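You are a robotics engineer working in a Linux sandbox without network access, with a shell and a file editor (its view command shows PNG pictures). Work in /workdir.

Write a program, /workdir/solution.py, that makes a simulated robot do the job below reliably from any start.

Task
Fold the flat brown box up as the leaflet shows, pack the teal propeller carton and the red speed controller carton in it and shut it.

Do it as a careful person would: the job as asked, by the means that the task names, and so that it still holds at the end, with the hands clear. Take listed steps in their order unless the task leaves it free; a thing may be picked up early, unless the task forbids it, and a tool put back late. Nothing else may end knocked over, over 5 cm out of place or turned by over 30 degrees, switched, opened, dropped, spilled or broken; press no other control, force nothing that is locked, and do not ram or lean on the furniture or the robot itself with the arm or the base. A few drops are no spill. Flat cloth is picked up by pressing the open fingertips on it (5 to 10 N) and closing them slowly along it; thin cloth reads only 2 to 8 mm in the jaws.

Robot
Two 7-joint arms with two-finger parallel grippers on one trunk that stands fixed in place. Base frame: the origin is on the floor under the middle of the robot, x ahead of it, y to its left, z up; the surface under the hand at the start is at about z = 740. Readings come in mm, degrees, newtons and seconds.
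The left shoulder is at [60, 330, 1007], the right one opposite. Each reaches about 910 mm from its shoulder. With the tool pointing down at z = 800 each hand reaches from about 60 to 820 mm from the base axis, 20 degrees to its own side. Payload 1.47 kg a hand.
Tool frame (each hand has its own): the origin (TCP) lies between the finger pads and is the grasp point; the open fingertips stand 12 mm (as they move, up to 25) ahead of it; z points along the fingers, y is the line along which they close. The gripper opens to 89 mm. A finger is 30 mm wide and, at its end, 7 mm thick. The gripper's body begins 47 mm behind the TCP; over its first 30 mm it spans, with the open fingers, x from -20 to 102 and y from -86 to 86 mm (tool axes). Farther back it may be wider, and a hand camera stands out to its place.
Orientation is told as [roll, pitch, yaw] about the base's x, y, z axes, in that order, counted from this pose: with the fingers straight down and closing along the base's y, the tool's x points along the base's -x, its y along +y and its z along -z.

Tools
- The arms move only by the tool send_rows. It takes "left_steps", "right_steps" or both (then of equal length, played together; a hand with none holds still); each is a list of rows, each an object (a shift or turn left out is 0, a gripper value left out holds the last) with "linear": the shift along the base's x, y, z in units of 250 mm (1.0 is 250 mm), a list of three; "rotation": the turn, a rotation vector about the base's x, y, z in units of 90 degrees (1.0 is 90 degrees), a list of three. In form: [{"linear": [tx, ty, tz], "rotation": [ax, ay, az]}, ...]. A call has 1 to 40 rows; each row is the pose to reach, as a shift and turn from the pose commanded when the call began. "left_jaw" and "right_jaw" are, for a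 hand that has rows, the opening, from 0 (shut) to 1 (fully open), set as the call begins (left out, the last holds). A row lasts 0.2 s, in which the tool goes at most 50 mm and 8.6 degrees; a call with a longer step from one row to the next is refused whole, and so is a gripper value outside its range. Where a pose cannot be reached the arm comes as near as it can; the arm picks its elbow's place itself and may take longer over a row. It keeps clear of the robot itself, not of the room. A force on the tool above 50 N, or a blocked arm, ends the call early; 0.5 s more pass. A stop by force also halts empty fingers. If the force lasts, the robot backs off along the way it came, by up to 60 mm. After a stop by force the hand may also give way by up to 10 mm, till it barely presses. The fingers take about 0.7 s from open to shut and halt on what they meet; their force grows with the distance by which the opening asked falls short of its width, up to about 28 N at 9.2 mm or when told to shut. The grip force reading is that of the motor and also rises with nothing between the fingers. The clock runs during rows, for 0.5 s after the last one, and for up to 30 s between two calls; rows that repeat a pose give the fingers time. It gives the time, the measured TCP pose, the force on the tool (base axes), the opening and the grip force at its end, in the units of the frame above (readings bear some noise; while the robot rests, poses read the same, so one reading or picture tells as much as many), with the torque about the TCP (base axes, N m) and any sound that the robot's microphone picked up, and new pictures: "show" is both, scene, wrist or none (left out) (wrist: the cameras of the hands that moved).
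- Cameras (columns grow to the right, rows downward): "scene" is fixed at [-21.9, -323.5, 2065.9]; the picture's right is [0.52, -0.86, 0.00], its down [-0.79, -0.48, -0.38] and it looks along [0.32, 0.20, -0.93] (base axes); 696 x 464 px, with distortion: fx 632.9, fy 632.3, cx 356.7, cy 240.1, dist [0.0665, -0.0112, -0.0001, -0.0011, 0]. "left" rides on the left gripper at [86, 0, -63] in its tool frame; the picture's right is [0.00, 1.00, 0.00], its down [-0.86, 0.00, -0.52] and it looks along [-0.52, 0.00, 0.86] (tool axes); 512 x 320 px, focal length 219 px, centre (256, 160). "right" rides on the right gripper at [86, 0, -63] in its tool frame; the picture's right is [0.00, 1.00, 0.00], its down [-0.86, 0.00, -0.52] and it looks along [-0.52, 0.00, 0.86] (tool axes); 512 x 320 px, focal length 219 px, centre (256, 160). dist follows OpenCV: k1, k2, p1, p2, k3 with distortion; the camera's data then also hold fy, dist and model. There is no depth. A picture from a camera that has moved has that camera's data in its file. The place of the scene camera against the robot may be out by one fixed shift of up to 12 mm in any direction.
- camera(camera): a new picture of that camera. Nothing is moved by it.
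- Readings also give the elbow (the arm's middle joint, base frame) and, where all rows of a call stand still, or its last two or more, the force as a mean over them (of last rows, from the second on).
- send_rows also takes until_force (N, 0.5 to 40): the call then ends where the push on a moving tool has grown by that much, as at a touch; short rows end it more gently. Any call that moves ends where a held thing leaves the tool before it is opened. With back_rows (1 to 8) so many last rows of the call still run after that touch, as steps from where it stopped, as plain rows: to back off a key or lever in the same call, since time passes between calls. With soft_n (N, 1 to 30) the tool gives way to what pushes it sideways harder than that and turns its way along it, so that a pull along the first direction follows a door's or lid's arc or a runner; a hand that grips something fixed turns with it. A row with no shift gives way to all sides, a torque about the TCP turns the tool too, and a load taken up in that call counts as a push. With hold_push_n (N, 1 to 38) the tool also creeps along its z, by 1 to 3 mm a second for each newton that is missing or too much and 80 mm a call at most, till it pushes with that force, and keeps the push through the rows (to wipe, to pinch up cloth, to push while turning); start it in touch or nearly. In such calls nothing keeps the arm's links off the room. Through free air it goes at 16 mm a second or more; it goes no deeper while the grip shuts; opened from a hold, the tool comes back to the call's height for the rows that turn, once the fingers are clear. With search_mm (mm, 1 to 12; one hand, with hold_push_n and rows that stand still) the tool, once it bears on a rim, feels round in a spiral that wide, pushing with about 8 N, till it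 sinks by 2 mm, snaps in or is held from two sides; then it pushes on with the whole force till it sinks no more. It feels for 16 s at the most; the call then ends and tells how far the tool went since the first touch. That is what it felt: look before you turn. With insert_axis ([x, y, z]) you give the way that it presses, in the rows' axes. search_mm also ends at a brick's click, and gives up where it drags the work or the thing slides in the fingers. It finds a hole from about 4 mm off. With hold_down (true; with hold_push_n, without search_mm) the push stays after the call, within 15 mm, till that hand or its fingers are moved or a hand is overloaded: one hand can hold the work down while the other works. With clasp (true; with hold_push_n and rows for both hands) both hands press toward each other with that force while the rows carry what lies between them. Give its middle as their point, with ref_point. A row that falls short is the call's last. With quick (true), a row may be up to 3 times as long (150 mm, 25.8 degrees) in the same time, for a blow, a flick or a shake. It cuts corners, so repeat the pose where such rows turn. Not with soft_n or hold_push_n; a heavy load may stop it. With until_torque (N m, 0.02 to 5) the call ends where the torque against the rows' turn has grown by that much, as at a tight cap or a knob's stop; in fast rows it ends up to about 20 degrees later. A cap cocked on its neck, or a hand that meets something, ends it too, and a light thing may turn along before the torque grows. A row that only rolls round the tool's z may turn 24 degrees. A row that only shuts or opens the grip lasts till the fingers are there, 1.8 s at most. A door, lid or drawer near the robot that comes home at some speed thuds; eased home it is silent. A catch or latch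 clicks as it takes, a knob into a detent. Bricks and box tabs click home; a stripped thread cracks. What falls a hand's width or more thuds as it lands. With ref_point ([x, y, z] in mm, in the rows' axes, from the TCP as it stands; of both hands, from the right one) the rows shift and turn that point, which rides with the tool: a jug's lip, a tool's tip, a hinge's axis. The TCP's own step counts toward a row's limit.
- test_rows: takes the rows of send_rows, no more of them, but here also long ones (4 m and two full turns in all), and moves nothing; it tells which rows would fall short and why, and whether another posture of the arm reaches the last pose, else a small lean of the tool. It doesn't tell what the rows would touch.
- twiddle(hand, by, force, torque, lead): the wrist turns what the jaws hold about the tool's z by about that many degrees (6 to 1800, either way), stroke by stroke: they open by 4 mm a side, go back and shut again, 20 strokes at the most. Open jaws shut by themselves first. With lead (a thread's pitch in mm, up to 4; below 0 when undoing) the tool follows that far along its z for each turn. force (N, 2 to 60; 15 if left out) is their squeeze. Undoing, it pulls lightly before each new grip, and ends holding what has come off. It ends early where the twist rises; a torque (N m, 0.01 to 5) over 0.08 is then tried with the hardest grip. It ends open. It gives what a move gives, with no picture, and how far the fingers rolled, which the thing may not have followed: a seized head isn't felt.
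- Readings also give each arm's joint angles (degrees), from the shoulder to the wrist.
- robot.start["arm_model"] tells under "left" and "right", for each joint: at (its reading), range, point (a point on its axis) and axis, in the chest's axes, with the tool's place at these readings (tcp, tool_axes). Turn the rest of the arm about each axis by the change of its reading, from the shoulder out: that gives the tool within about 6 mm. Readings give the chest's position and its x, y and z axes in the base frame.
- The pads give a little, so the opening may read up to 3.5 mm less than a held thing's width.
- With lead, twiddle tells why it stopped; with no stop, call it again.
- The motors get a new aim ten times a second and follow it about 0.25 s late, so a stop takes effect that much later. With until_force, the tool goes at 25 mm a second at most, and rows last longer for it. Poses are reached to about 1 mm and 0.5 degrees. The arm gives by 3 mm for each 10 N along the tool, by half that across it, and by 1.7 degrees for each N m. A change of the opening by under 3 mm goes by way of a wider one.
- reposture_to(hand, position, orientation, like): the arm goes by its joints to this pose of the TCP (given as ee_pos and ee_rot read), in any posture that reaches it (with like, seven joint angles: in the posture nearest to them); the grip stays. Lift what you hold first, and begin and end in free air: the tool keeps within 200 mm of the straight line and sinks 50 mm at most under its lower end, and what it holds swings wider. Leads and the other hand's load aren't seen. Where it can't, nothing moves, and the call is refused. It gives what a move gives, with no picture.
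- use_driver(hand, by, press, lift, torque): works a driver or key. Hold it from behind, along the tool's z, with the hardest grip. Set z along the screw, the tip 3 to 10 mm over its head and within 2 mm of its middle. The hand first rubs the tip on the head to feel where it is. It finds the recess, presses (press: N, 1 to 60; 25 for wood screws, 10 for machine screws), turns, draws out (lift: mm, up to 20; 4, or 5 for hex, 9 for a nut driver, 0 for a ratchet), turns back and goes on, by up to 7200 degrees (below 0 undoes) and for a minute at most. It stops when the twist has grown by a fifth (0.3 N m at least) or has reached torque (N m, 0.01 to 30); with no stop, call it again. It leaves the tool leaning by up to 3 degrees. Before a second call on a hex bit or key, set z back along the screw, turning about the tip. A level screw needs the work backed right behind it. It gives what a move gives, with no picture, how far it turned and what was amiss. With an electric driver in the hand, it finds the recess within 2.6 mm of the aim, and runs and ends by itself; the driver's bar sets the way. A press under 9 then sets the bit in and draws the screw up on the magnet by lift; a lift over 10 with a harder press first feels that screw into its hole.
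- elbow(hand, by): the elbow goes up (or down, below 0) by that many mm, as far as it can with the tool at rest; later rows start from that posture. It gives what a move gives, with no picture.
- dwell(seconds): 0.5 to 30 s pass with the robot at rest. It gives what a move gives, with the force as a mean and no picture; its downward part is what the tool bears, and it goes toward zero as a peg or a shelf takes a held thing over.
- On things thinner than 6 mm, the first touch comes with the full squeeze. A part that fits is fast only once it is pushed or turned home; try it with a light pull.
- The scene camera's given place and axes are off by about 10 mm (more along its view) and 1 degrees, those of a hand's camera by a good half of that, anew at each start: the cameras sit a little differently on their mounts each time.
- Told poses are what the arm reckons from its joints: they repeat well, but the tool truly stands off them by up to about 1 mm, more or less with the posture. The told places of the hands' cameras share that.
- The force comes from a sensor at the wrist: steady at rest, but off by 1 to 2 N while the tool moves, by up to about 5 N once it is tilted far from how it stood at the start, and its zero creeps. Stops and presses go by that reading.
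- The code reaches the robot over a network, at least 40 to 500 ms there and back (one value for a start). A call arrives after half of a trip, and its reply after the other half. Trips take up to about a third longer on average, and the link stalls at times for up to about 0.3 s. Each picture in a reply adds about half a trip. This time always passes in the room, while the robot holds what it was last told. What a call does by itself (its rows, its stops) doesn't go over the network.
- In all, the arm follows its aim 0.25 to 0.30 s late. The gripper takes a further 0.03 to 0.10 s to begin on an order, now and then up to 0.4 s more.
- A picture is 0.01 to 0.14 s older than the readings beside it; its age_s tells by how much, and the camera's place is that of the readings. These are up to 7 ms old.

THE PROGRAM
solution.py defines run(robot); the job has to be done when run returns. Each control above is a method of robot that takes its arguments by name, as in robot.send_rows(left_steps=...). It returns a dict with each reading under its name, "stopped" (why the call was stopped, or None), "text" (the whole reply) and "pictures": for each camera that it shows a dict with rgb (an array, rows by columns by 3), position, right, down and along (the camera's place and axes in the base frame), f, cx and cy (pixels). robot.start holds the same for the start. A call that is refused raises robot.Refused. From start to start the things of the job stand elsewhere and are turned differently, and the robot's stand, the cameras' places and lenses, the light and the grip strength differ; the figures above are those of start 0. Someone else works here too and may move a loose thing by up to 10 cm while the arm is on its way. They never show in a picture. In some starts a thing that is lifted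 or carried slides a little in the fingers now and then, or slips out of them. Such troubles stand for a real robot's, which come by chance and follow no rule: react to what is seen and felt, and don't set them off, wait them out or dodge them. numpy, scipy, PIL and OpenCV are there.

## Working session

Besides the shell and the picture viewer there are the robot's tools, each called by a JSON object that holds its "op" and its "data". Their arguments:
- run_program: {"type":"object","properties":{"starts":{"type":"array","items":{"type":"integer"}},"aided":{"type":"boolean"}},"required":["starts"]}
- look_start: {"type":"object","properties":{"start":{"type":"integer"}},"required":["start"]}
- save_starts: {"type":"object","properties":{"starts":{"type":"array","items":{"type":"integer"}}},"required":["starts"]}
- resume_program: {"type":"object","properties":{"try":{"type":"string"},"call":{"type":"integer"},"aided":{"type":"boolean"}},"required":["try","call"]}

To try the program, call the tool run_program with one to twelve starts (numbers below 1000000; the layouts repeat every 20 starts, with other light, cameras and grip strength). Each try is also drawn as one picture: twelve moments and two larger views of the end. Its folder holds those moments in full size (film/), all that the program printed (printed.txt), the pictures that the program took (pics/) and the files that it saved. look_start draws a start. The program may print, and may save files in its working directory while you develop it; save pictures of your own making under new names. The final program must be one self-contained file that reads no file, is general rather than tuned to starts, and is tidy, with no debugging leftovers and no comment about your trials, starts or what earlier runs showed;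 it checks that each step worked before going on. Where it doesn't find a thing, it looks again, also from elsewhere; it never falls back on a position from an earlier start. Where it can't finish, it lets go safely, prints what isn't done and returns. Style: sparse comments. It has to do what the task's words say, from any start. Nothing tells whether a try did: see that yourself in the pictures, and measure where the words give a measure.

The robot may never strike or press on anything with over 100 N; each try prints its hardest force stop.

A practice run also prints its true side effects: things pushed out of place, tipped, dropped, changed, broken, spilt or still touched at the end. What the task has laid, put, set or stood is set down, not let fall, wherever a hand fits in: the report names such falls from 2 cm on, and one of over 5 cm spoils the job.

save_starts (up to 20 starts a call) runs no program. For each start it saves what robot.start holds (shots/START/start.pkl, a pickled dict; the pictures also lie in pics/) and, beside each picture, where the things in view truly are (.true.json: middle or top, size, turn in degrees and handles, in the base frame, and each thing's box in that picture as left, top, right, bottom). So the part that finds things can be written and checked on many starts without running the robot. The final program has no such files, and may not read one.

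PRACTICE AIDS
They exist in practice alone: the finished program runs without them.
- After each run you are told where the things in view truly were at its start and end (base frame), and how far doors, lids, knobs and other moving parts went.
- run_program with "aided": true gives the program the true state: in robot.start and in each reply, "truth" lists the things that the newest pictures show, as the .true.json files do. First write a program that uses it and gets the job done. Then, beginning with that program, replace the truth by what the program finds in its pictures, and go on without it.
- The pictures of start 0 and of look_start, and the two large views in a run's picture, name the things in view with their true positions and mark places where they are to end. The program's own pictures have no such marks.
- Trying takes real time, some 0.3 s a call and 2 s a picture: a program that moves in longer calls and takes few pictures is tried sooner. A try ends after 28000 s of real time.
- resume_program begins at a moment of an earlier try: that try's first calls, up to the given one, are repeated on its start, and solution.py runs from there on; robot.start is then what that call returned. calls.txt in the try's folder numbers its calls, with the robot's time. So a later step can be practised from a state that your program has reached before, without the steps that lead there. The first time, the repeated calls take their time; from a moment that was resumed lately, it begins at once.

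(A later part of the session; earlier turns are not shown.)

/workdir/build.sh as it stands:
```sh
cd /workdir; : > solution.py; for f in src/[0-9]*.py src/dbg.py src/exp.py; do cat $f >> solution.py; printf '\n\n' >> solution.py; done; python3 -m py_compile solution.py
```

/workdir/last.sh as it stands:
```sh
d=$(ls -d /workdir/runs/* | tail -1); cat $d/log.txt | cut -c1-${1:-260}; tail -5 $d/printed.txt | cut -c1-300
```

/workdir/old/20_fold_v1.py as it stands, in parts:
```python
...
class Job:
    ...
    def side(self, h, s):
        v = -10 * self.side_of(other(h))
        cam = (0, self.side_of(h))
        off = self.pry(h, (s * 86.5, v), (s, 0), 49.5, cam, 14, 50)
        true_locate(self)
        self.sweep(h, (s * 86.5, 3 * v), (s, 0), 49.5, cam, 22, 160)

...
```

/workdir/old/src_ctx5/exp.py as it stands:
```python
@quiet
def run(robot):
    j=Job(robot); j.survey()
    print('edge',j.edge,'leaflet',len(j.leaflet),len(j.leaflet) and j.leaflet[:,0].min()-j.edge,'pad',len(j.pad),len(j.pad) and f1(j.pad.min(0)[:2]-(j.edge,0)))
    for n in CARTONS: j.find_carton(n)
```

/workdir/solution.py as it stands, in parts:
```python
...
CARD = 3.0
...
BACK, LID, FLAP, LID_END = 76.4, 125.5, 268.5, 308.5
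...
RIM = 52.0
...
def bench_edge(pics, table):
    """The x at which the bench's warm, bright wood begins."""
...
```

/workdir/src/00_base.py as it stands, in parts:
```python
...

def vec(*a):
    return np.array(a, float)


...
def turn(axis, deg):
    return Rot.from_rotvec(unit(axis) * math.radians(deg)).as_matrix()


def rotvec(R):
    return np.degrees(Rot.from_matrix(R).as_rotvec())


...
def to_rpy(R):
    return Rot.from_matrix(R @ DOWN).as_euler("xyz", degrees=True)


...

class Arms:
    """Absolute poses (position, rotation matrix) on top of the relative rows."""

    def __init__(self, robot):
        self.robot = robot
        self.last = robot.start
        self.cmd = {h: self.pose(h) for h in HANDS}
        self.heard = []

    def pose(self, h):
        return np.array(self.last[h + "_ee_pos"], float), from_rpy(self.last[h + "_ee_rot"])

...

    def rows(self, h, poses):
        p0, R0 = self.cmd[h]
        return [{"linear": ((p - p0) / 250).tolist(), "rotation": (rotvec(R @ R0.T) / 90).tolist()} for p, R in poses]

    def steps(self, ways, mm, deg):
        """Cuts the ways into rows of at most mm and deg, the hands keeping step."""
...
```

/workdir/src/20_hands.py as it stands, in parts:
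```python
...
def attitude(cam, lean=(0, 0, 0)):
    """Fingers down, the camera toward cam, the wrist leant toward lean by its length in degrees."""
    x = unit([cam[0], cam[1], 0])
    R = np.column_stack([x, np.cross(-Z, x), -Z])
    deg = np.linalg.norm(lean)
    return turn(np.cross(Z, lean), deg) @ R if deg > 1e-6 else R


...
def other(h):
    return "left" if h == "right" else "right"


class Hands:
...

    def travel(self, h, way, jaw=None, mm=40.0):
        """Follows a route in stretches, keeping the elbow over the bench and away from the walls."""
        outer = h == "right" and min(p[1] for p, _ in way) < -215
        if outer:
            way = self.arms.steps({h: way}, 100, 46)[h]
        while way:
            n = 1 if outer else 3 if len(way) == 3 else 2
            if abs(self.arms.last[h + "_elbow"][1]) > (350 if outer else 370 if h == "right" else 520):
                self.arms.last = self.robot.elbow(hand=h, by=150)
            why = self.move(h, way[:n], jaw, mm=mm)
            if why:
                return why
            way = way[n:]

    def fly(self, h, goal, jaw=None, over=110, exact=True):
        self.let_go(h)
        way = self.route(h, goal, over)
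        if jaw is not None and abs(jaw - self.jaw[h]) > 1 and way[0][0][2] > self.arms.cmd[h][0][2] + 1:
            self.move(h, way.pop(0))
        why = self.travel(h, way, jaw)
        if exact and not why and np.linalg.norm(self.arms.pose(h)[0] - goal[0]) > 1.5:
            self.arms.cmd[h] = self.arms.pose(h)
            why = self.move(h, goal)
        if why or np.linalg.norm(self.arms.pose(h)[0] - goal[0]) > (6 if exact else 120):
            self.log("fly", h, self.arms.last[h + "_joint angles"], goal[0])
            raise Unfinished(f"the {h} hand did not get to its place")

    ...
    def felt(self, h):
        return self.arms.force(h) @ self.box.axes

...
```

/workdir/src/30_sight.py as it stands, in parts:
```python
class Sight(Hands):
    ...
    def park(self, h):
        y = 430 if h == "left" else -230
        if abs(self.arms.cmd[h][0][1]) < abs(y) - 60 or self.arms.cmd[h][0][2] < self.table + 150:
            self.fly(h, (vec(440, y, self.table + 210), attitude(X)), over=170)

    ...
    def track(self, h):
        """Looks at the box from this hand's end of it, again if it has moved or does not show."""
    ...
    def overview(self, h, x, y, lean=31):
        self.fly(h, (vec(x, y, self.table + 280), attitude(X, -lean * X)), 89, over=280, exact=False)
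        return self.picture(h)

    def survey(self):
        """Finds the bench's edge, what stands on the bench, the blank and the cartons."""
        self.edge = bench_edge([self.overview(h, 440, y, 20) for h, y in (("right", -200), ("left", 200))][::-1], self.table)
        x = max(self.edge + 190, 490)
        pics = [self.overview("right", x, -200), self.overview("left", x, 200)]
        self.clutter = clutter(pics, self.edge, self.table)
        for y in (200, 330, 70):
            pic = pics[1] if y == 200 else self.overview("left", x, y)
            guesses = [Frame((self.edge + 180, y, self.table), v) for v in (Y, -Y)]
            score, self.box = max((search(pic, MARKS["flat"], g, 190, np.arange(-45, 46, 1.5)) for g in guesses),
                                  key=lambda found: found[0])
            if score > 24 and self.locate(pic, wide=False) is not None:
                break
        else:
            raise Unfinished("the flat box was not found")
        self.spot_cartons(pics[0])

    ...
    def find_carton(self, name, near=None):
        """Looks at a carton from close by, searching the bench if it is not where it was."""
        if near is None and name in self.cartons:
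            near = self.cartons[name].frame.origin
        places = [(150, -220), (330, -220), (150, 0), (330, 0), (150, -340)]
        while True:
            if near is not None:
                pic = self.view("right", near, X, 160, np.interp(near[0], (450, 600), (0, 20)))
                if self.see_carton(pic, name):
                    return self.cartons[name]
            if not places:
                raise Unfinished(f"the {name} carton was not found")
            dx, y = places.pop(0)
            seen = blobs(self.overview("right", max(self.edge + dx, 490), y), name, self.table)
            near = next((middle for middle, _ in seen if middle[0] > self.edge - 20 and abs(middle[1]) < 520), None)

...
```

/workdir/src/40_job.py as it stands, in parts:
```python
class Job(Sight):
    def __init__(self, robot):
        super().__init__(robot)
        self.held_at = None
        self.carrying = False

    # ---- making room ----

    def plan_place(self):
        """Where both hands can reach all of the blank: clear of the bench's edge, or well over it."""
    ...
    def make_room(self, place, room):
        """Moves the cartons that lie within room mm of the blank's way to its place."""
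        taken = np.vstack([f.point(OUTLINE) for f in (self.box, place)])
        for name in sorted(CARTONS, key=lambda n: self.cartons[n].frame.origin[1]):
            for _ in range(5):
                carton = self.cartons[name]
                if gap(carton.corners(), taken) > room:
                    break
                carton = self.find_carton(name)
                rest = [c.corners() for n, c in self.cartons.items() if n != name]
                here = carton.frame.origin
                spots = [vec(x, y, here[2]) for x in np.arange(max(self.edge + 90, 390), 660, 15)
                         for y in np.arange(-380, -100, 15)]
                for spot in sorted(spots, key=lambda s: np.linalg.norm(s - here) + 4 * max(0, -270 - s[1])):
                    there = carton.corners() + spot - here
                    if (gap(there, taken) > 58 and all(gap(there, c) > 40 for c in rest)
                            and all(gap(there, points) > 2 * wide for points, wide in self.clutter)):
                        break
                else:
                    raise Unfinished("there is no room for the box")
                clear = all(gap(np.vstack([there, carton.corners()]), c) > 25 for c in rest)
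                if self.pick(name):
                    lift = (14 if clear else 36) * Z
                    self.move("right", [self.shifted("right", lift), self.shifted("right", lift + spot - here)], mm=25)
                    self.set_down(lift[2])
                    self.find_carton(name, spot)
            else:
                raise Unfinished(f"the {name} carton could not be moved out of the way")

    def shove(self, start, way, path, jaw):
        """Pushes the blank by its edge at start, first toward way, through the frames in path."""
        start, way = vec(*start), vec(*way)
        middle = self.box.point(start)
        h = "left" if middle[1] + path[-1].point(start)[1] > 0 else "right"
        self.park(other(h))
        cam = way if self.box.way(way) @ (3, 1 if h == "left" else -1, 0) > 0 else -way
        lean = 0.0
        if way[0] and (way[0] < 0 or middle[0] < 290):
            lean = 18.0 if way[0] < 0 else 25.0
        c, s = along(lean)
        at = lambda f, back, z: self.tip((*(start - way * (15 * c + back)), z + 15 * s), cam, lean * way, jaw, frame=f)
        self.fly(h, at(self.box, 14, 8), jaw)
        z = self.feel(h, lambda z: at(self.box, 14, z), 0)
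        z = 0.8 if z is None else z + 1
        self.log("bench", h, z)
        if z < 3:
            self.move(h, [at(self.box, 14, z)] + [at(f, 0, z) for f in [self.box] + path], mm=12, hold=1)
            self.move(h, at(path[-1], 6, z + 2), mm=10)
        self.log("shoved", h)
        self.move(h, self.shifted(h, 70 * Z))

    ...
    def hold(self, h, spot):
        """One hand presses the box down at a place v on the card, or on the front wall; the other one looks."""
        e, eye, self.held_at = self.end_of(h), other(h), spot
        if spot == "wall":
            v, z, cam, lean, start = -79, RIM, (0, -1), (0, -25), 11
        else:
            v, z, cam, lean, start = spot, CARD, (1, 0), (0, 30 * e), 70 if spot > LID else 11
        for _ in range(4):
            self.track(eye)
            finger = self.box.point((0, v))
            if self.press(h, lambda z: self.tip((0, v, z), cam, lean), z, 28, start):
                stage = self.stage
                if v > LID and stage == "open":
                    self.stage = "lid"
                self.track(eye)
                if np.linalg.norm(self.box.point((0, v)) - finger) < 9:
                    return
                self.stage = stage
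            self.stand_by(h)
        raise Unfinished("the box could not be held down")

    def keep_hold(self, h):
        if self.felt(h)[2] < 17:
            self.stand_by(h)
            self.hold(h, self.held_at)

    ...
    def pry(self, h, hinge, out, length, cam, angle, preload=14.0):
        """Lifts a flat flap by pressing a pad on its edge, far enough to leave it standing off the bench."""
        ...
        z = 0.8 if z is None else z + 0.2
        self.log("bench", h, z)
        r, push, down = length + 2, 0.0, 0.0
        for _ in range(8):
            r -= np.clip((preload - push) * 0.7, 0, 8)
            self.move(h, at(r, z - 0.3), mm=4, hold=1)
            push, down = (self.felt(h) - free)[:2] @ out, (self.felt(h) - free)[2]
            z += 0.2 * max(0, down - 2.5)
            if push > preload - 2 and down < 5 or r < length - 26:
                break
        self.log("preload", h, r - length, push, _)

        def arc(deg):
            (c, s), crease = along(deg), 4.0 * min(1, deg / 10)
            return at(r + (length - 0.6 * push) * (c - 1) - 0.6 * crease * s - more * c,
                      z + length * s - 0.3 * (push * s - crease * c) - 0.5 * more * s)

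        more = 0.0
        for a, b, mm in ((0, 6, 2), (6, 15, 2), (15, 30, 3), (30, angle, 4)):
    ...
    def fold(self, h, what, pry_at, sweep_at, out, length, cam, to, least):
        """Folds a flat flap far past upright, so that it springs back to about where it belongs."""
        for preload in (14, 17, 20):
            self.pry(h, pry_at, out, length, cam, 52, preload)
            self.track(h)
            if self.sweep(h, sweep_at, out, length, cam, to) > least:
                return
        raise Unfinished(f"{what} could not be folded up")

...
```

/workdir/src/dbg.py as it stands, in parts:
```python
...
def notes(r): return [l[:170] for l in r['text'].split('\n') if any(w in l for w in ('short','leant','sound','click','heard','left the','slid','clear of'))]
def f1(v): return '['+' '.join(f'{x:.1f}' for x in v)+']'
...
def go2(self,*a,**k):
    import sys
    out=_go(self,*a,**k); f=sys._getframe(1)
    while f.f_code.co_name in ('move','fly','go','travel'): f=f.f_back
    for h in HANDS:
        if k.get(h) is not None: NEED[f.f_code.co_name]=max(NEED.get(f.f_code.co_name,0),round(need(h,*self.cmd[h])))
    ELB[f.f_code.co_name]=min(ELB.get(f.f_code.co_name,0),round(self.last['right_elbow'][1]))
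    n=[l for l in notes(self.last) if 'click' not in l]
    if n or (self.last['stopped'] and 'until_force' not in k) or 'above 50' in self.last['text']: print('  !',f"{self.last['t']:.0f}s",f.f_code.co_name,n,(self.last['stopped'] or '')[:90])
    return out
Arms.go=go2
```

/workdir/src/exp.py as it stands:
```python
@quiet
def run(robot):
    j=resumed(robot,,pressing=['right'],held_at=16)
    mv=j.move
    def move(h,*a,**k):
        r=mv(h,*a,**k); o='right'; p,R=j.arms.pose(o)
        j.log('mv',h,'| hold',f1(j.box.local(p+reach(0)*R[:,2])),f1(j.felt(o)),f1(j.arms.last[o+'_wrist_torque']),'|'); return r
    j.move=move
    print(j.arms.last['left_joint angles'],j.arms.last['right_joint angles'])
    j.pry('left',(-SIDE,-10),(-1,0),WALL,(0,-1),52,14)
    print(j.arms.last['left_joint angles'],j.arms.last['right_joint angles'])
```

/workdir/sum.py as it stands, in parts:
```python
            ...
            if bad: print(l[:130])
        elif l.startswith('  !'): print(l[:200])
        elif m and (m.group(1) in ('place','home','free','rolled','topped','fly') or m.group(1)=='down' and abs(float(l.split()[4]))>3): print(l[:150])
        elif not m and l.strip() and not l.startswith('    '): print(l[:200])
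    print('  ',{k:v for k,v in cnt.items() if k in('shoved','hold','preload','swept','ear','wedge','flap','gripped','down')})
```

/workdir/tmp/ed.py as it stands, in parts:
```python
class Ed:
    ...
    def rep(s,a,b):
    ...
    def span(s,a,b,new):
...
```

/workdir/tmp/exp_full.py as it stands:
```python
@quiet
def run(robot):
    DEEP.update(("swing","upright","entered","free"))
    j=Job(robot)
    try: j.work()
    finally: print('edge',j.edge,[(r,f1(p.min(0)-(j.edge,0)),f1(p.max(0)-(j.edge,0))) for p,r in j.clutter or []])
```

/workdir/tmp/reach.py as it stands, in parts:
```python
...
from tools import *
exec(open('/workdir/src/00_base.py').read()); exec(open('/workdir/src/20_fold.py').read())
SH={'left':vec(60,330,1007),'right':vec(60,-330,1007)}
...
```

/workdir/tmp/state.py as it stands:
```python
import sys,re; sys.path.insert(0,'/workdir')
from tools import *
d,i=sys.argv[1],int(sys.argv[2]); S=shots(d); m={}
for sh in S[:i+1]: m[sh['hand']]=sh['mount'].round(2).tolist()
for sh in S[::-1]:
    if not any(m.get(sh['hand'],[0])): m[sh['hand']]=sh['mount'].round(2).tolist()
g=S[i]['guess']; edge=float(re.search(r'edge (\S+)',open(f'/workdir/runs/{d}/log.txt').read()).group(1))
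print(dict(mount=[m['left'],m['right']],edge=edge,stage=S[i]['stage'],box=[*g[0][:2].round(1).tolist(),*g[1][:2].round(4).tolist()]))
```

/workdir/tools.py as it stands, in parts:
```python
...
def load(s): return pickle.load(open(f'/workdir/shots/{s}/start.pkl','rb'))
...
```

{"op": "resume_program", "data": {"try": "050_start21", "call": 154, "aided": true}}

```text
start 21: the program crashed; ended at 249 s after 0 calls; force stops 0; side effects: spares box is still touched; picture: runs/052_start21/film.png
truly, at the start (base frame, mm): flat brown box middle [426.0, 166.0, 741.0], turned -159.0 degrees; teal propeller carton middle [442.0, -258.0, 750.0], turned 1.0 degrees; flat brown box inside top [426.0, 165.0, 743.0], turned -159.0 degrees; red speed controller carton middle [346.0, -147.0, 750.0], turned 86.0 degrees; flat brown box back wall middle [461.0, 71.0, 741.0], turned to -0.0 degrees (shut 90.0, open 0.0); flat brown box left side middle [530.0, 205.0, 741.0], turned to 0.0 degrees (shut 90.0, open 0.0); flat brown box right side middle [321.0, 127.0, 741.0], turned to 0.0 degrees (shut 90.0, open 0.0); flat brown box left back ear middle [565.0, 111.0, 741.0], turned to 0.0 degrees (shut 90.0, open 0.0); flat brown box lid flap middle [527.0, -104.0, 741.0], turned to 0.0 degrees (shut 90.0, open 0.0); flat brown box right back ear middle [357.0, 33.0, 741.0], turned to 0.0 degrees (shut 90.0, open 0.0); flat brown box front wall middle [390.0, 261.0, 741.0], turned to -0.0 degrees (shut 90.0, open 0.0); flat brown box lid middle [495.0, -19.0, 741.0], turned to 0.0 degrees (shut 90.0, open 0.0); flat brown box wall top middle [380.0, 287.0, 741.0], turned to -0.0 degrees (shut 90.0, open 0.0); flat brown box left front ear middle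 [494.0, 301.0, 741.0], turned to -0.0 degrees (shut 90.0, open 0.0); flat brown box right front ear middle [286.0, 223.0, 741.0], turned to -0.0 degrees (shut 90.0, open 0.0); flat brown box right lid wing middle [401.0, -57.0, 741.0], turned to 0.0 degrees (shut 90.0, open 0.0)
truly, at the end (base frame, mm): flat brown box middle [435.0, 227.0, 741.0], turned -179.0 degrees; teal propeller carton middle [442.0, -258.0, 750.0], turned 1.0 degrees; flat brown box inside top [435.0, 225.0, 743.0], turned -179.0 degrees; red speed controller carton middle [555.0, -232.0, 750.0], turned 85.0 degrees; flat brown box back wall middle [436.0, 126.0, 741.0], turned to 0.1 degrees (shut 90.0, open 0.0); flat brown box left side middle [523.0, 228.0, 766.0], turned to 86.7 degrees (shut 90.0, open 0.0); flat brown box left front ear middle [539.0, 325.0, 765.0], turned to -36.3 degrees (shut 90.0, open 0.0); flat brown box right side middle [324.0, 225.0, 742.0], turned to 0.1 degrees (shut 90.0, open 0.0); flat brown box left back ear middle [541.0, 133.0, 765.0], turned to -36.3 degrees (shut 90.0, open 0.0); flat brown box right back ear middle [325.0, 125.0, 742.0], turned to 0.1 degrees (shut 90.0, open 0.0); flat brown box front wall middle [434.0, 328.0, 742.0], turned to 0.0 degrees (shut 90.0, open 0.0); flat brown box wall top middle [433.0, 356.0, 742.0], turned to -0.0 degrees (shut 90.0, open 0.0); flat brown box lid middle [438.0, 30.0, 742.0], turned to -0.1 degrees (shut 90.0, open 0.0); flat brown box right front ear middle [323.0, 328.0, 742.0], turned to 0.0 degrees (shut 90.0, open 0.0); flat brown box inner wall middle [433.0, 383.0, 742.0], turned to -0.0 degrees (shut 90.0, open 0.0); flat brown box right lid wing middle [337.0, 25.0, 742.0], turned to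 0.0 degrees (shut 90.0, open 0.0)
truly, parts that move: flat brown box back wall turns from 90 (shut) to 0 (open) degrees: -0 at the start, -0 to 0.1 on the way, 0.1 at the end; flat brown box left side turns from 90 (shut) to 0 (open) degrees: 0 at the start, 0 to 160.3 on the way, 86.7 at the end; flat brown box right side turns from 90 (shut) to 0 (open) degrees: 0 at the start, -0.1 to 0.1 on the way, 0.1 at the end; flat brown box left back ear turns from 90 (shut) to 0 (open) degrees: 0 at the start, -75.6 to 0.1 on the way, -36.3 at the end; flat brown box lid flap turns from 90 (shut) to 0 (open) degrees: 0 at the start, -0.1 to 0 on the way, -0.1 at the end; flat brown box right back ear turns from 90 (shut) to 0 (open) degrees: 0 at the start, 0 to 0.1 on the way, 0.1 at the end; flat brown box front wall turns from 90 (shut) to 0 (open) degrees: -0 at the start, -0 to -0 on the way, 0 at the end; flat brown box lid turns from 90 (shut) to 0 (open) degrees: 0 at the start, -0.1 to 0 on the way, -0.1 at the end
Traceback (most recent call last):
  File "solution.py", line 1335
    j=resumed(robot,,pressing=['right'],held_at=16)
                    ^
SyntaxError: invalid syntax
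```

```bash
cd /workdir; bash last.sh 200
```

```text
  File "<frozen runpy>", line 266, in _get_code_from_file
  File "solution.py", line 1335
    j=resumed(robot,,pressing=['right'],held_at=16)
                    ^
SyntaxError: invalid syntaxcat: /workdir/runs/052_start21/log.txt: No such file or directory
```

```bash
cd /workdir; sed -i "s/r'edge (\\\\S+)'/r'\\\\nedge (\\\\S+)'/" tmp/state.py; S=$(python3 tmp/state.py 050_start21 23); echo $S; sed -i "s/resumed(robot,,/resumed(robot,$S,/" src/exp.py; bash build.sh && echo ok
```

```text
{'mount': [[-2.85, -2.08, -8.38, 0.29, -0.22, 0.06], [2.38, -3.01, -7.51, 0.23, 0.11, -0.21]], 'edge': 268.0, 'stage': 'one side', 'box': [433.5, 226.7, 0.0181, -0.9998]}
ok
```

{"op": "resume_program", "data": {"try": "050_start21", "call": 154, "aided": true}}

```text
start 21: the program ran to its end; ended at 270 s after 12 calls; force stops 0; side effects: spares box is still touched; picture: runs/053_start21/film.png
truly, at the start (base frame, mm): flat brown box middle [426.0, 166.0, 741.0], turned -159.0 degrees; teal propeller carton middle [442.0, -258.0, 750.0], turned 1.0 degrees; flat brown box inside top [426.0, 165.0, 743.0], turned -159.0 degrees; red speed controller carton middle [346.0, -147.0, 750.0], turned 86.0 degrees; flat brown box back wall middle [461.0, 71.0, 741.0], turned to -0.0 degrees (shut 90.0, open 0.0); flat brown box left side middle [530.0, 205.0, 741.0], turned to 0.0 degrees (shut 90.0, open 0.0); flat brown box right side middle [321.0, 127.0, 741.0], turned to 0.0 degrees (shut 90.0, open 0.0); flat brown box left back ear middle [565.0, 111.0, 741.0], turned to 0.0 degrees (shut 90.0, open 0.0); flat brown box lid flap middle [527.0, -104.0, 741.0], turned to 0.0 degrees (shut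 90.0, open 0.0); flat brown box right back ear middle [357.0, 33.0, 741.0], turned to 0.0 degrees (shut 90.0, open 0.0); flat brown box front wall middle [390.0, 261.0, 741.0], turned to -0.0 degrees (shut 90.0, open 0.0); flat brown box lid middle [495.0, -19.0, 741.0], turned to 0.0 degrees (shut 90.0, open 0.0); flat brown box wall top middle [380.0, 287.0, 741.0], turned to -0.0 degrees (shut 90.0, open 0.0); flat brown box left front ear middle [494.0, 301.0, 741.0], turned to -0.0 degrees (shut 90.0, open 0.0); flat brown box right front ear middle [286.0, 223.0, 741.0], turned to -0.0 degrees (shut 90.0, open 0.0); flat brown box right lid wing middle [401.0, -57.0, 741.0], turned to 0.0 degrees (shut 90.0, open 0.0)
truly, at the end (base frame, mm): flat brown box middle [442.0, 227.0, 741.0], turned 180.0 degrees; teal propeller carton middle [442.0, -258.0, 750.0], turned 1.0 degrees; flat brown box inside top [442.0, 225.0, 743.0], turned 180.0 degrees; red speed controller carton middle [555.0, -232.0, 750.0], turned 85.0 degrees; flat brown box right side middle [333.0, 227.0, 751.0], turned to 22.8 degrees (shut 90.0, open 0.0); flat brown box back wall middle [442.0, 126.0, 742.0], turned to 0.2 degrees (shut 90.0, open 0.0); flat brown box left side middle [530.0, 227.0, 766.0], turned to 86.6 degrees (shut 90.0, open 0.0); flat brown box right front ear middle [333.0, 330.0, 751.0], turned to 0.1 degrees (shut 90.0, open 0.0); flat brown box right back ear middle [333.0, 127.0, 751.0], turned to 0.1 degrees (shut 90.0, open 0.0); flat brown box left back ear middle [546.0, 131.0, 765.0], turned to -36.3 degrees (shut 90.0, open 0.0); flat brown box front wall middle [442.0, 328.0, 742.0], turned to 0.2 degrees (shut 90.0, open 0.0); flat brown box wall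 top middle [442.0, 356.0, 742.0], turned to -0.0 degrees (shut 90.0, open 0.0); flat brown box left front ear middle [548.0, 323.0, 765.0], turned to -36.3 degrees (shut 90.0, open 0.0); flat brown box lid middle [441.0, 30.0, 742.0], turned to -0.2 degrees (shut 90.0, open 0.0); flat brown box inner wall middle [442.0, 384.0, 742.0], turned to -0.0 degrees (shut 90.0, open 0.0); flat brown box left lid wing middle [542.0, 26.0, 742.0], turned to 0.0 degrees (shut 90.0, open 0.0)
truly, parts that move: flat brown box back wall turns from 90 (shut) to 0 (open) degrees: -0 at the start, -0 to 0.2 on the way, 0.2 at the end; flat brown box left side turns from 90 (shut) to 0 (open) degrees: 0 at the start, 0 to 86.7 on the way, 86.6 at the end; flat brown box right side turns from 90 (shut) to 0 (open) degrees: 0 at the start, 0 to 51.9 on the way, 22.8 at the end; flat brown box left back ear turns from 90 (shut) to 0 (open) degrees: 0 at the start, -36.3 to 0 on the way, -36.3 at the end; flat brown box lid flap turns from 90 (shut) to 0 (open) degrees: 0 at the start, 0 to 0 on the way, 0 at the end; flat brown box right back ear turns from 90 (shut) to 0 (open) degrees: 0 at the start, 0 to 0.1 on the way, 0.1 at the end; flat brown box front wall turns from 90 (shut) to 0 (open) degrees: -0 at the start, -0 to 0.2 on the way, 0.2 at the end; flat brown box lid turns from 90 (shut) to 0 (open) degrees: 0 at the start, -0.2 to 0 on the way, -0.2 at the end
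```

```bash
cd /workdir; bash last.sh 200
```

```text
[-0.8, 17.0, 9.2, 115.2, -1.8, 54.8, 100.4] [51.9, 39.6, 1.6, 103.2, 58.2, 20.3, -0.5]
251s mv l | hold [0.0 17.2 3.2] [-1.7 2.3 27.8] [0.3 0.4 0.2] |  [-124.8 -10.2 9.3] F [-0.1 -0.2 0.0] sL=87 efL=-36 ebL=-36 box [1.5 -0.3] 0 
253s mv l | hold [0.0 17.2 3.2] [-1.0 2.3 27.3] [0.3 0.4 0.2] |  [-124.2 -9.5 2.9] F [-2.2 -3.9 9.6]  box [1.5 -0.3] 0 
253s bench l 0.6  [-124.2 -9.5 2.9] F [-2.2 -3.9 9.6]  box [1.5 -0.3] 0 
255s mv l | hold [0.0 17.2 3.2] [-1.2 2.0 27.2] [0.2 0.3 0.2] |  [-112.7 -9.6 2.8] F [-6.2 -1.5 7.4]  box [1.5 -0.3] 0 
256s mv l | hold [0.8 17.0 3.5] [-0.1 1.4 26.4] [0.3 0.3 0.1] |  [-111.2 -10.1 2.7] F [-12.5 1.8 7.2]  box [2.5 -0.3] 0 
257s mv l | hold [2.0 16.9 3.5] [1.2 1.9 27.3] [0.3 0.3 0.1] |  [-109.5 -10.9 2.8] F [-10.2 0.4 4.0]  box [4.5 -0.2] -1 
259s mv l | hold [2.1 16.9 3.6] [1.6 1.7 27.3] [0.3 0.3 0.1] |  [-109.0 -10.8 2.5] F [-13.9 0.4 6.1]  box [4.5 -0.2] -1 
260s mv l | hold [2.8 16.8 3.6] [1.8 1.2 27.0] [0.2 0.3 0.1] |  [-108.5 -11.0 2.6] F [-12.6 0.7 3.0]  box [4.5 -0.2] -1 
260s preload l -15.5 12.5 4  [-108.5 -11.0 2.6] F [-12.6 0.7 3.0]  box [4.5 -0.2] -1 
262s mv l | hold [3.8 17.0 3.4] [2.2 1.7 27.3] [0.3 0.3 0.1] |  [-107.6 -11.4 7.3] F [-10.6 -1.5 -0.6] sR=5 box [5.5 -0.2] -1 
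262s arc l 6 10.4  [-107.6 -11.4 7.3] F [-10.6 -1.5 -0.6]  box [5.5 -0.2] -1 
264s mv l | hold [4.7 17.0 3.6] [3.8 1.1 27.4] [0.3 0.3 0.1] |  [-104.7 -11.7 13.8] F [-11.9 0.8 -1.1] sR=13 box [7.5 -0.2] -1 
264s arc l 15 11.1  [-104.7 -11.7 13.8] F [-11.9 0.8 -1.1]  box [7.5 -0.2] -1 
266s mv l | hold [5.5 16.8 3.4] [4.6 0.9 27.0] [0.3 0.3 0.1] |  [-99.3 -12.0 24.9] F [-14.0 -0.4 2.4] sR=28 box [8.5 -0.1] -1 
266s arc l 30 13.2  [-99.3 -12.0 24.9] F [-14.0 -0.4 2.4]  box [8.5 -0.1] -1 
268s mv l | hold [5.9 16.7 3.3] [3.5 1.6 28.5] [0.3 0.2 0.0] |  [-86.3 -11.4 40.8] F [-11.7 -3.7 8.4] sR=52 box [8.5 -0.1] -1 
268s arc l 52 13.8  [-86.3 -11.4 40.8] F [-11.7 -3.7 8.4]  box [8.5 -0.1] -1 
270s mv l | hold [6.0 16.7 3.3] [3.3 2.0 29.2] [0.2 0.3 0.1] |  [-124.5 -10.1 21.6] F [0.1 0.0 -0.1] sR=23 box [8.5 -0.1] -1 
[8.0, -21.5, 20.5, 175.6, 12.0, 18.8, 107.7] [51.7, 40.0, 1.7, 102.6, 58.4, 19.8, -0.7]
{}{}
```

```bash
cd /workdir; cp tmp/exp_full.py src/exp.py; python3 - <<'EOF'
import sys; sys.path.insert(0,'tmp')
from ed import Ed
with Ed('00_base.py') as e:
    e.rep('''class Arms:
''','''def linkage(model, angles):
    """The elbow, the TCP and the tool's axes at these joint angles, in the chest's frame."""
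    R, t, joints = np.eye(3), np.zeros(3), []
    for at, point, axis, angle in zip(model["at"], np.array(model["point"]), model["axis"], angles):
        joints.append(R @ point + t)
        S = turn(axis, angle - at)
        R, t = R @ S, R @ (point - S @ point) + t
    return joints[3], R @ model["tcp"] + t, R @ np.transpose(model["tool_axes"])


class Arms:
''')
    e.rep('''    def rows(self, h, poses):''','''    def reposture(self, h, pose, like, elbow_y):
        """Goes to the pose by the joints, starting from the angles like, with the elbow near elbow_y."""
        model, chest = self.robot.start["arm_model"][h], np.array(self.last["chest position"])

        def misses(q):
            elbow, p, R = linkage(model, q)
            return np.hstack([p + chest - pose[0], 4 * rotvec(R @ pose[1].T), 0.3 * (elbow[1] - elbow_y), 0.03 * (q - like)])

        low, high = np.transpose(model["range"])
        angles = least_squares(misses, np.clip(like, low + 1, high - 1), bounds=(low, high)).x
        try:
            self.last = self.robot.reposture_to(hand=h, position=pose[0].tolist(), orientation=to_rpy(pose[1]).tolist(),
                                                like=angles.tolist())
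            self.cmd[h] = self.pose(h)
        except self.robot.Refused:
            pass

    def rows(self, h, poses):''')
with Ed('20_hands.py') as e:
    e.span('    def travel(self, h, way','    def fly(self','''    def mind_elbow(self, h):
        """Keeps the elbow up; the right one also inside its shoulder, since a wall may be close on that side."""
        arms = self.arms
        if abs(arms.last[h + "_elbow"][1]) > (400 if h == "right" else 520):
            arms.last = self.robot.elbow(hand=h, by=200)
        if h == "right" and arms.last["right_elbow"][1] < -338 and arms.cmd[h][0][2] > self.table + 90:
            arms.reposture(h, arms.cmd[h], np.array(arms.last["right_joint angles"]), -295)

    def travel(self, h, way, jaw=None, mm=40.0):
        """Follows a route in stretches, minding the elbow in between."""
        outer = h == "right" and min(p[1] for p, _ in way) < -150
        if outer:
            way = self.arms.steps({h: way}, 110, 46)[h]
        while way:
            n = 1 if outer else 3 if len(way) == 3 else 2
            self.mind_elbow(h)
            why = self.move(h, way[:n], jaw, mm=mm)
            if why:
                return why
            way = way[n:]

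''')
with Ed('30_sight.py') as e:
    e.rep('''        self.edge = bench_edge([self.overview(h, 440, y, 20) for h, y in (("right", -200), ("left", 200))][::-1], self.table)
''','''        for h, y, elbow_y in (("right", -170, -295), ("left", 200, 350)):
            self.arms.reposture(h, (vec(440, y, self.table + 280), attitude(X, -20 * X)), READY, elbow_y)
        self.edge = bench_edge([self.overview("left", 440, 200, 20), self.overview("right", 440, -170, 20)], self.table)
''')
    e.rep('self.overview("right", x, -200), self.overview("left", x, 200)','self.overview("right", x, -170), self.overview("left", x, 200)')
    e.rep('y = 430 if h == "left" else -230','y = 430 if h == "left" else -210')
    e.rep('(150, -220), (330, -220), (150, 0), (330, 0), (150, -340)','(150, -200), (330, -200), (150, 0), (330, 0), (150, -290)')
with Ed('00_base.py') as e:
    e.rep('''

def vec(*a):''','''READY = np.array([20.0, -25, 0, 140, 0, 50, 20])  # elbow up, the camera ahead of the hand


def vec(*a):''')
with Ed('40_job.py') as e:
    e.rep('for y in np.arange(-380, -100, 15)]','for y in np.arange(-340, -100, 15)]')
    e.rep('''            self.move(h, at(path[-1], 6, z + 2), mm=10)
''','''            self.move(h, at(path[-1], 6, z + 2), mm=10)
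            self.box = path[-1]
''')
    e.rep('''            v, z, cam, lean, start = -79, RIM, (0, -1), (0, -25), 11''','''            v, z, cam, lean, push, start = -79, RIM, (0, -1), (0, -25), 28, 11''')
    e.rep('''            v, z, cam, lean, start = spot, CARD, (1, 0), (0, 30 * e), 70 if spot > LID else 11''','''            v, z, cam, lean, push, start = spot, CARD, (1, 0), (0, 30 * e), 32, 70 if spot > LID else 11''')
    e.rep('cam, lean), z, 28, start)','cam, lean), z, push, start)')
    e.rep('''    def keep_hold(self, h):
        if self.felt(h)[2] < 17:''','''    def holds(self, h):
        return h in self.pressing and self.felt(h)[2] > 17

    def keep_hold(self, h):
        if not self.holds(h):''')
    e.rep('''            if push > preload - 2 and down < 5 or r < length - 26:
                break
''','''            if not self.holds(other(h)):
                self.move(h, [at(r + 15, z + 2), at(length + 10, 40)], mm=12)
                return False
            if push > preload - 2 and down < 5 or r < length - 26:
                break
''')
    e.rep('''            self.pry(h, pry_at, out, length, cam, 52, preload)
            self.track(h)
''','''            if not self.pry(h, pry_at, out, length, cam, 52, preload) and not self.holds(other(h)):
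                continue
            self.track(h)
''')
    e.rep('''        for preload in (14, 17, 20):
            if not self.pry''','''        for preload in PRELOADS:
            if not self.pry''')
    e.s=e.s.replace('for preload in (14, 17, 20):','for preload in PRELOADS:')
    e.rep('class Job(Sight):\n','PRELOADS = (14, 15, 17, 20)\n\n\nclass Job(Sight):\n')
with Ed('dbg.py') as e:
    e.rep("(self.last['stopped'] or '')[:90])","(self.last['stopped'] or '')[:90 if 'limit at' not in self.last['text'] else 400])")
    e.rep("Arms.go=go2","""Arms.go=go2
_rep=Arms.reposture; REP=[]
def rep2(self,h,pose,*a):
    b=self.last; _rep(self,h,pose,*a)
    print(f"{self.last['t']:.0f}s",'repost',h[0],'refused' if b is self.last else '',round(b[h+'_elbow'][1]),round(self.last[h+'_elbow'][1]),f1(self.pose(h)[0]-pose[0]),np.round(self.last[h+'_joint angles']).astype(int),notes(self.last) or '')
Arms.reposture=rep2""")
EOF
sed -i "s/'gripped','down')})/'gripped','down','repost')})/; s/elif m and (m.group(1) in/elif m and ('refused' in l or 'leant' in l or m.group(1) in/; s/print(l\[:200\])$/print(l[:420 if 'limit at' in l else 200])/" sum.py; bash build.sh && python3 -c "
from solution import *
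import tools; d=tools.load(10); print([k for k in d if 'chest' in k]); m=d['arm_model']['left']; print(linkage(m,d['left_joint angles'])[:2],d['left_elbow'],d['left_ee_pos'])"
```

```text
['chest position', 'chest axes']
(array([ 12.44596402, 177.62473786, 251.28359184]), array([400.63101781, 353.25525231,  30.75382861])) [12.2, 178.2, 1257.7] [400.7, 353.2, 1037.9]
```

{"op": "run_program", "data": {"starts": [30,46,32,33], "aided": true}}

```text
start 30: the program ran to its end; ended at 27 s after 18 calls; force stops 0; side effects: none; picture: runs/054_start30/film.png
truly, at the start (base frame, mm): flat brown box middle [530.0, 288.0, 742.0], turned -13.0 degrees; teal propeller carton middle [407.0, -48.0, 750.0], turned -139.0 degrees; flat brown box inside top [530.0, 290.0, 743.0], turned -13.0 degrees; red speed controller carton middle [522.0, -82.0, 750.0], turned 107.0 degrees; flat brown box left side middle [422.0, 313.0, 742.0], turned to 0.0 degrees (shut 90.0, open 0.0); flat brown box left back ear middle [445.0, 411.0, 741.0], turned to 0.0 degrees (shut 90.0, open 0.0); flat brown box left front ear middle [399.0, 213.0, 742.0], turned to -0.0 degrees (shut 90.0, open 0.0); flat brown box inner wall middle [495.0, 136.0, 742.0], turned to 0.0 degrees (shut 90.0, open 0.0); flat brown box back wall middle [553.0, 387.0, 742.0], turned to 0.1 degrees (shut 90.0, open 0.0); flat brown box wall top middle [501.0, 162.0, 742.0], turned to 0.0 degrees (shut 90.0, open 0.0); flat brown box front wall middle [507.0, 190.0, 742.0], turned to -0.0 degrees (shut 90.0, open 0.0); flat brown box left lid wing middle [477.0, 506.0, 742.0], turned to -0.0 degrees (shut 90.0, open 0.0); flat brown box lid middle [574.0, 481.0, 742.0], turned to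 0.2 degrees (shut 90.0, open 0.0); flat brown box right front ear middle [615.0, 164.0, 742.0], turned to -0.0 degrees (shut 90.0, open 0.0); flat brown box right side middle [638.0, 263.0, 742.0], turned to 0.0 degrees (shut 90.0, open 0.0); flat brown box right back ear middle [661.0, 362.0, 741.0], turned to 0.0 degrees (shut 90.0, open 0.0)
truly, at the end (base frame, mm): flat brown box middle [530.0, 288.0, 742.0], turned -13.0 degrees; teal propeller carton middle [407.0, -48.0, 750.0], turned -139.0 degrees; flat brown box inside top [530.0, 290.0, 743.0], turned -13.0 degrees; red speed controller carton middle [522.0, -82.0, 750.0], turned 107.0 degrees; flat brown box inner wall middle [495.0, 136.0, 742.0], turned to 0.0 degrees (shut 90.0, open 0.0); flat brown box wall top middle [501.0, 162.0, 742.0], turned to 0.0 degrees (shut 90.0, open 0.0); flat brown box front wall middle [507.0, 190.0, 742.0], turned to -0.0 degrees (shut 90.0, open 0.0); flat brown box right front ear middle [615.0, 164.0, 742.0], turned to -0.0 degrees (shut 90.0, open 0.0); flat brown box left front ear middle [399.0, 213.0, 742.0], turned to -0.0 degrees (shut 90.0, open 0.0); flat brown box right side middle [638.0, 263.0, 742.0], turned to 0.0 degrees (shut 90.0, open 0.0); flat brown box left side middle [422.0, 313.0, 742.0], turned to 0.0 degrees (shut 90.0, open 0.0); box leaflet middle [844.0, 206.0, 873.0], turned -74.0 degrees; flat brown box back wall middle [553.0, 387.0, 742.0], turned to 0.1 degrees (shut 90.0, open 0.0); flat brown box right back ear middle [661.0, 362.0, 741.0], turned to 0.0 degrees (shut 90.0, open 0.0); flat brown box left back ear middle [445.0, 411.0, 741.0], turned to 0.0 degrees (shut 90.0, open 0.0)
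truly, parts that move: flat brown box left side turns from 90 (shut) to 0 (open) degrees: 0 at the start, 0 to 0 on the way, 0 at the end; flat brown box left back ear turns from 90 (shut) to 0 (open) degrees: 0 at the start, 0 to 0 on the way, 0 at the end; flat brown box left front ear turns from 90 (shut) to 0 (open) degrees: -0 at the start, -0 to -0 on the way, -0 at the end; flat brown box inner wall turns from 90 (shut) to 0 (open) degrees: 0 at the start, 0 to 0 on the way, 0 at the end; flat brown box back wall turns from 90 (shut) to 0 (open) degrees: 0.1 at the start, 0.1 to 0.1 on the way, 0.1 at the end; flat brown box wall top turns from 90 (shut) to 0 (open) degrees: 0 at the start, 0 to 0 on the way, 0 at the end; flat brown box front wall turns from 90 (shut) to 0 (open) degrees: -0 at the start, -0 to -0 on the way, -0 at the end; flat brown box left lid wing turns from 90 (shut) to 0 (open) degrees: -0 at the start, -0 to -0 on the way, -0 at the end

start 46: the program ran to its end; ended at 781 s after 452 calls; force stops 0; side effects: none; picture: runs/054_start46/film.png
truly, at the start (base frame, mm): flat brown box middle [604.0, 266.0, 742.0], turned -6.0 degrees; teal propeller carton middle [478.0, -115.0, 750.0], turned -86.0 degrees; flat brown box inside top [604.0, 267.0, 743.0], turned -6.0 degrees; red speed controller carton middle [740.0, -172.0, 750.0], turned 77.0 degrees; flat brown box left side middle [493.0, 277.0, 742.0], turned to 0.0 degrees (shut 90.0, open 0.0); flat brown box left front ear middle [482.0, 175.0, 742.0], turned to -0.0 degrees (shut 90.0, open 0.0); flat brown box left back ear middle [504.0, 377.0, 741.0], turned to 0.0 degrees (shut 90.0, open 0.0); flat brown box front wall middle [593.0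, 165.0, 742.0], turned to -0.0 degrees (shut 90.0, open 0.0); flat brown box back wall middle [615.0, 366.0, 742.0], turned to 0.1 degrees (shut 90.0, open 0.0); flat brown box wall top middle [590.0, 137.0, 742.0], turned to 0.0 degrees (shut 90.0, open 0.0); flat brown box inner wall middle [587.0, 110.0, 742.0], turned to 0.0 degrees (shut 90.0, open 0.0); flat brown box left lid wing middle [525.0, 475.0, 742.0], turned to -0.0 degrees (shut 90.0, open 0.0); flat brown box lid middle [625.0, 462.0, 742.0], turned to 0.2 degrees (shut 90.0, open 0.0); flat brown box right side middle [714.0, 254.0, 742.0], turned to 0.0 degrees (shut 90.0, open 0.0); flat brown box right front ear middle [703.0, 152.0, 742.0], turned to -0.0 degrees (shut 90.0, open 0.0); flat brown box right back ear middle [725.0, 354.0, 741.0], turned to 0.0 degrees (shut 90.0, open 0.0)
truly, at the end (base frame, mm): flat brown box middle [470.0, 94.0, 741.0], turned -1.0 degrees; flat brown box inside top [470.0, 96.0, 743.0], turned -1.0 degrees; flat brown box back wall middle [471.0, 172.0, 766.0], turned to 87.5 degrees (shut 90.0, open 0.0); flat brown box lid middle [470.0, 102.0, 791.0], turned to 91.9 degrees (shut 90.0, open 0.0); flat brown box left side middle [383.0, 95.0, 766.0], turned to 89.1 degrees (shut 90.0, open 0.0); flat brown box right side middle [557.0, 94.0, 766.0], turned to 89.1 degrees (shut 90.0, open 0.0); flat brown box wall top middle [470.0, 21.0, 791.0], turned to 78.5 degrees (shut 90.0, open 0.0); flat brown box lid flap middle [470.0, 29.0, 772.0], turned to 87.7 degrees (shut 90.0, open 0.0); flat brown box inner wall middle [470.0, 25.0, 768.0], turned to 100.5 degrees (shut 90.0, open 0.0); flat brown box front wall middle [469.0, 18.0, 766.0], turned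 to 89.5 degrees (shut 90.0, open 0.0); box leaflet middle [908.0, 199.0, 873.0], turned -109.0 degrees
truly, parts that move: flat brown box left side turns from 90 (shut) to 0 (open) degrees: 0 at the start, -0.4 to 151.5 on the way, 89.1 at the end; flat brown box left front ear turns from 90 (shut) to 0 (open) degrees: -0 at the start, -43.8 to 172 on the way, 89.6 at the end; flat brown box left back ear turns from 90 (shut) to 0 (open) degrees: 0 at the start, -43.8 to 172 on the way, 90.5 at the end; flat brown box front wall turns from 90 (shut) to 0 (open) degrees: -0 at the start, -0.1 to 91.7 on the way, 89.5 at the end; flat brown box back wall turns from 90 (shut) to 0 (open) degrees: 0.1 at the start, 0 to 90.6 on the way, 87.5 at the end; flat brown box wall top turns from 90 (shut) to 0 (open) degrees: 0 at the start, 0 to 80.5 on the way, 78.5 at the end; flat brown box inner wall turns from 90 (shut) to 0 (open) degrees: 0 at the start, 0 to 123.3 on the way, 100.5 at the end; flat brown box left lid wing turns from 90 (shut) to 0 (open) degrees: -0 at the start, -0.2 to 172 on the way, 92.7 at the end

start 32: the program ran to its end; ended at 895 s after 450 calls; force stops 0; side effects: none; picture: runs/054_start32/film.png
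truly, at the start (base frame, mm): flat brown box middle [377.0, 202.0, 741.0], turned -167.0 degrees; teal propeller carton middle [399.0, -203.0, 750.0], turned -85.0 degrees; flat brown box inside top [377.0, 200.0, 743.0], turned -167.0 degrees; red speed controller carton middle [548.0, -177.0, 750.0], turned 171.0 degrees; flat brown box left front ear middle [463.0, 326.0, 741.0], turned to -0.0 degrees (shut 90.0, open 0.0); flat brown box left side middle [485.0, 226.0, 741.0], turned to 0.0 degrees (shut 90.0, open 0.0); flat brown box lid flap middle [440.0, -80.0, 741.0], turned to 0.0 degrees (shut 90.0, open 0.0); flat brown box front wall middle [354.0, 301.0, 741.0], turned to -0.0 degrees (shut 90.0, open 0.0); flat brown box wall top middle [348.0, 328.0, 741.0], turned to -0.0 degrees (shut 90.0, open 0.0); flat brown box inner wall middle [342.0, 355.0, 741.0], turned to 0.0 degrees (shut 90.0, open 0.0); flat brown box left back ear middle [507.0, 128.0, 741.0], turned to 0.0 degrees (shut 90.0, open 0.0); flat brown box left lid wing middle [519.0, 28.0, 741.0], turned to 0.0 degrees (shut 90.0, open 0.0); flat brown box lid middle [420.0, 9.0, 741.0], turned to 0.0 degrees (shut 90.0, open 0.0); flat brown box back wall middle [399.0, 103.0, 741.0], turned to -0.0 degrees (shut 90.0, open 0.0); flat brown box right front ear middle [246.0, 278.0, 741.0], turned to -0.0 degrees (shut 90.0, open 0.0); flat brown box right lid wing middle [322.0, -16.0, 741.0], turned to 0.0 degrees (shut 90.0, open 0.0)
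truly, at the end (base frame, mm): flat brown box middle [412.0, 222.0, 741.0], turned -180.0 degrees; flat brown box inside top [412.0, 220.0, 743.0], turned -180.0 degrees; flat brown box back wall middle [412.0, 144.0, 766.0], turned to 87.6 degrees (shut 90.0, open 0.0); flat brown box right back ear middle [353.0, 149.0, 766.0], turned to 91.6 degrees (shut 90.0, open 0.0); flat brown box left back ear middle [471.0, 149.0, 766.0], turned to 91.6 degrees (shut 90.0, open 0.0); flat brown box lid middle [412.0, 215.0, 791.0], turned to 91.8 degrees (shut 90.0, open 0.0); flat brown box wall top middle [411.0, 295.0, 791.0], turned to 78.1 degrees (shut 90.0, open 0.0); flat brown box front wall middle [411.0, 298.0, 766.0], turned to 89.5 degrees (shut 90.0, open 0.0); flat brown box left front ear middle [469.0, 295.0, 766.0], turned to 89.6 degrees (shut 90.0, open 0.0); flat brown box right lid wing middle [331.0, 217.0, 773.0], turned to 94.6 degrees (shut 90.0, open 0.0); flat brown box lid flap middle [411.0, 287.0, 772.0], turned to 87.8 degrees (shut 90.0, open 0.0); flat brown box inner wall middle [411.0, 291.0, 768.0], turned to 100.9 degrees (shut 90.0, open 0.0); flat brown box left lid wing middle [492.0, 218.0, 773.0], turned to 94.9 degrees (shut 90.0, open 0.0); flat brown box right side middle [325.0, 221.0, 766.0], turned to 89.1 degrees (shut 90.0, open 0.0); flat brown box left side middle [499.0, 222.0, 766.0], turned to 89.1 degrees (shut 90.0, open 0.0); flat brown box right front ear middle [354.0, 295.0, 766.0], turned to 89.6 degrees (shut 90.0, open 0.0)
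truly, parts that move: flat brown box left front ear turns from 90 (shut) to 0 (open) degrees: -0 at the start, -76 to 172.1 on the way, 89.6 at the end; flat brown box left side turns from 90 (shut) to 0 (open) degrees: 0 at the start, 0 to 160.4 on the way, 89.1 at the end; flat brown box lid flap turns from 90 (shut) to 0 (open) degrees: 0 at the start, -0.8 to 136.4 on the way, 87.8 at the end; flat brown box front wall turns from 90 (shut) to 0 (open) degrees: -0 at the start, -0.2 to 91.1 on the way, 89.5 at the end; flat brown box wall top turns from 90 (shut) to 0 (open) degrees: -0 at the start, -0 to 80.6 on the way, 78.1 at the end; flat brown box inner wall turns from 90 (shut) to 0 (open) degrees: 0 at the start, 0 to 123.6 on the way, 100.9 at the end; flat brown box left back ear turns from 90 (shut) to 0 (open) degrees: 0 at the start, -76 to 172.1 on the way, 91.6 at the end; flat brown box left lid wing turns from 90 (shut) to 0 (open) degrees: 0 at the start, 0 to 172 on the way, 94.9 at the end

start 33: the program ran to its end; ended at 786 s after 469 calls; force stops 0; side effects: none; picture: runs/054_start33/film.png
truly, at the start (base frame, mm): flat brown box middle [502.0, 211.0, 741.0], turned 170.0 degrees; teal propeller carton middle [611.0, -291.0, 750.0], turned -89.0 degrees; flat brown box inside top [502.0, 209.0, 743.0], turned 170.0 degrees; red speed controller carton middle [605.0, -165.0, 750.0], turned 109.0 degrees; flat brown box lid flap middle [452.0, -74.0, 741.0], turned to 0.0 degrees (shut 90.0, open 0.0); flat brown box lid middle [468.0, 16.0, 741.0], turned to 0.0 degrees (shut 90.0, open 0.0); flat brown box left lid wing middle [567.0, -4.0, 741.0], turned to 0.0 degrees (shut 90.0, open 0.0); flat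 brown box right side middle [392.0, 230.0, 741.0], turned to 0.0 degrees (shut 90.0, open 0.0); flat brown box right lid wing middle [368.0, 30.0, 741.0], turned to 0.0 degrees (shut 90.0, open 0.0); flat brown box right back ear middle [375.0, 130.0, 741.0], turned to 0.0 degrees (shut 90.0, open 0.0); flat brown box back wall middle [484.0, 111.0, 741.0], turned to -0.0 degrees (shut 90.0, open 0.0); flat brown box right front ear middle [410.0, 331.0, 741.0], turned to -0.0 degrees (shut 90.0, open 0.0); flat brown box front wall middle [519.0, 310.0, 741.0], turned to -0.0 degrees (shut 90.0, open 0.0); flat brown box wall top middle [524.0, 338.0, 741.0], turned to -0.0 degrees (shut 90.0, open 0.0); flat brown box inner wall middle [529.0, 365.0, 741.0], turned to 0.0 degrees (shut 90.0, open 0.0); flat brown box left side middle [611.0, 191.0, 741.0], turned to 0.0 degrees (shut 90.0, open 0.0)
truly, at the end (base frame, mm): flat brown box middle [489.0, 175.0, 741.0], turned -180.0 degrees; flat brown box inside top [489.0, 173.0, 743.0], turned -180.0 degrees; flat brown box back wall middle [489.0, 97.0, 766.0], turned to 87.5 degrees (shut 90.0, open 0.0); flat brown box right back ear middle [430.0, 102.0, 766.0], turned to 90.4 degrees (shut 90.0, open 0.0); flat brown box left back ear middle [548.0, 102.0, 766.0], turned to 90.4 degrees (shut 90.0, open 0.0); flat brown box lid middle [489.0, 168.0, 791.0], turned to 92.0 degrees (shut 90.0, open 0.0); flat brown box right lid wing middle [408.0, 171.0, 772.0], turned to 93.2 degrees (shut 90.0, open 0.0); flat brown box left lid wing middle [570.0, 172.0, 773.0], turned to 93.3 degrees (shut 90.0, open 0.0); flat brown box right side middle [402.0, 175.0, 766.0], turned to 89.1 degrees (shut 90.0, open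 0.0); flat brown box left side middle [576.0, 175.0, 766.0], turned to 89.1 degrees (shut 90.0, open 0.0); flat brown box wall top middle [488.0, 249.0, 791.0], turned to 78.6 degrees (shut 90.0, open 0.0); flat brown box right front ear middle [431.0, 248.0, 766.0], turned to 89.6 degrees (shut 90.0, open 0.0); flat brown box front wall middle [488.0, 252.0, 766.0], turned to 89.5 degrees (shut 90.0, open 0.0); flat brown box inner wall middle [488.0, 245.0, 768.0], turned to 100.4 degrees (shut 90.0, open 0.0); flat brown box lid flap middle [488.0, 240.0, 772.0], turned to 87.6 degrees (shut 90.0, open 0.0); flat brown box left front ear middle [546.0, 249.0, 766.0], turned to 89.6 degrees (shut 90.0, open 0.0)
truly, parts that move: flat brown box lid flap turns from 90 (shut) to 0 (open) degrees: 0 at the start, -1.3 to 135.8 on the way, 87.6 at the end; flat brown box lid turns from 90 (shut) to 0 (open) degrees: 0 at the start, -1.1 to 92 on the way, 92 at the end; flat brown box left lid wing turns from 90 (shut) to 0 (open) degrees: 0 at the start, 0 to 172 on the way, 93.3 at the end; flat brown box right side turns from 90 (shut) to 0 (open) degrees: 0 at the start, 0 to 160.4 on the way, 89.1 at the end; flat brown box right lid wing turns from 90 (shut) to 0 (open) degrees: 0 at the start, 0 to 172 on the way, 93.2 at the end; flat brown box right back ear turns from 90 (shut) to 0 (open) degrees: 0 at the start, -76.2 to 172.1 on the way, 90.4 at the end; flat brown box back wall turns from 90 (shut) to 0 (open) degrees: -0 at the start, -0 to 90.6 on the way, 87.5 at the end; flat brown box right front ear turns from 90 (shut) to 0 (open) degrees: -0 at the start, -76.2 to 172.1 on the way, 89.6 at the end
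```

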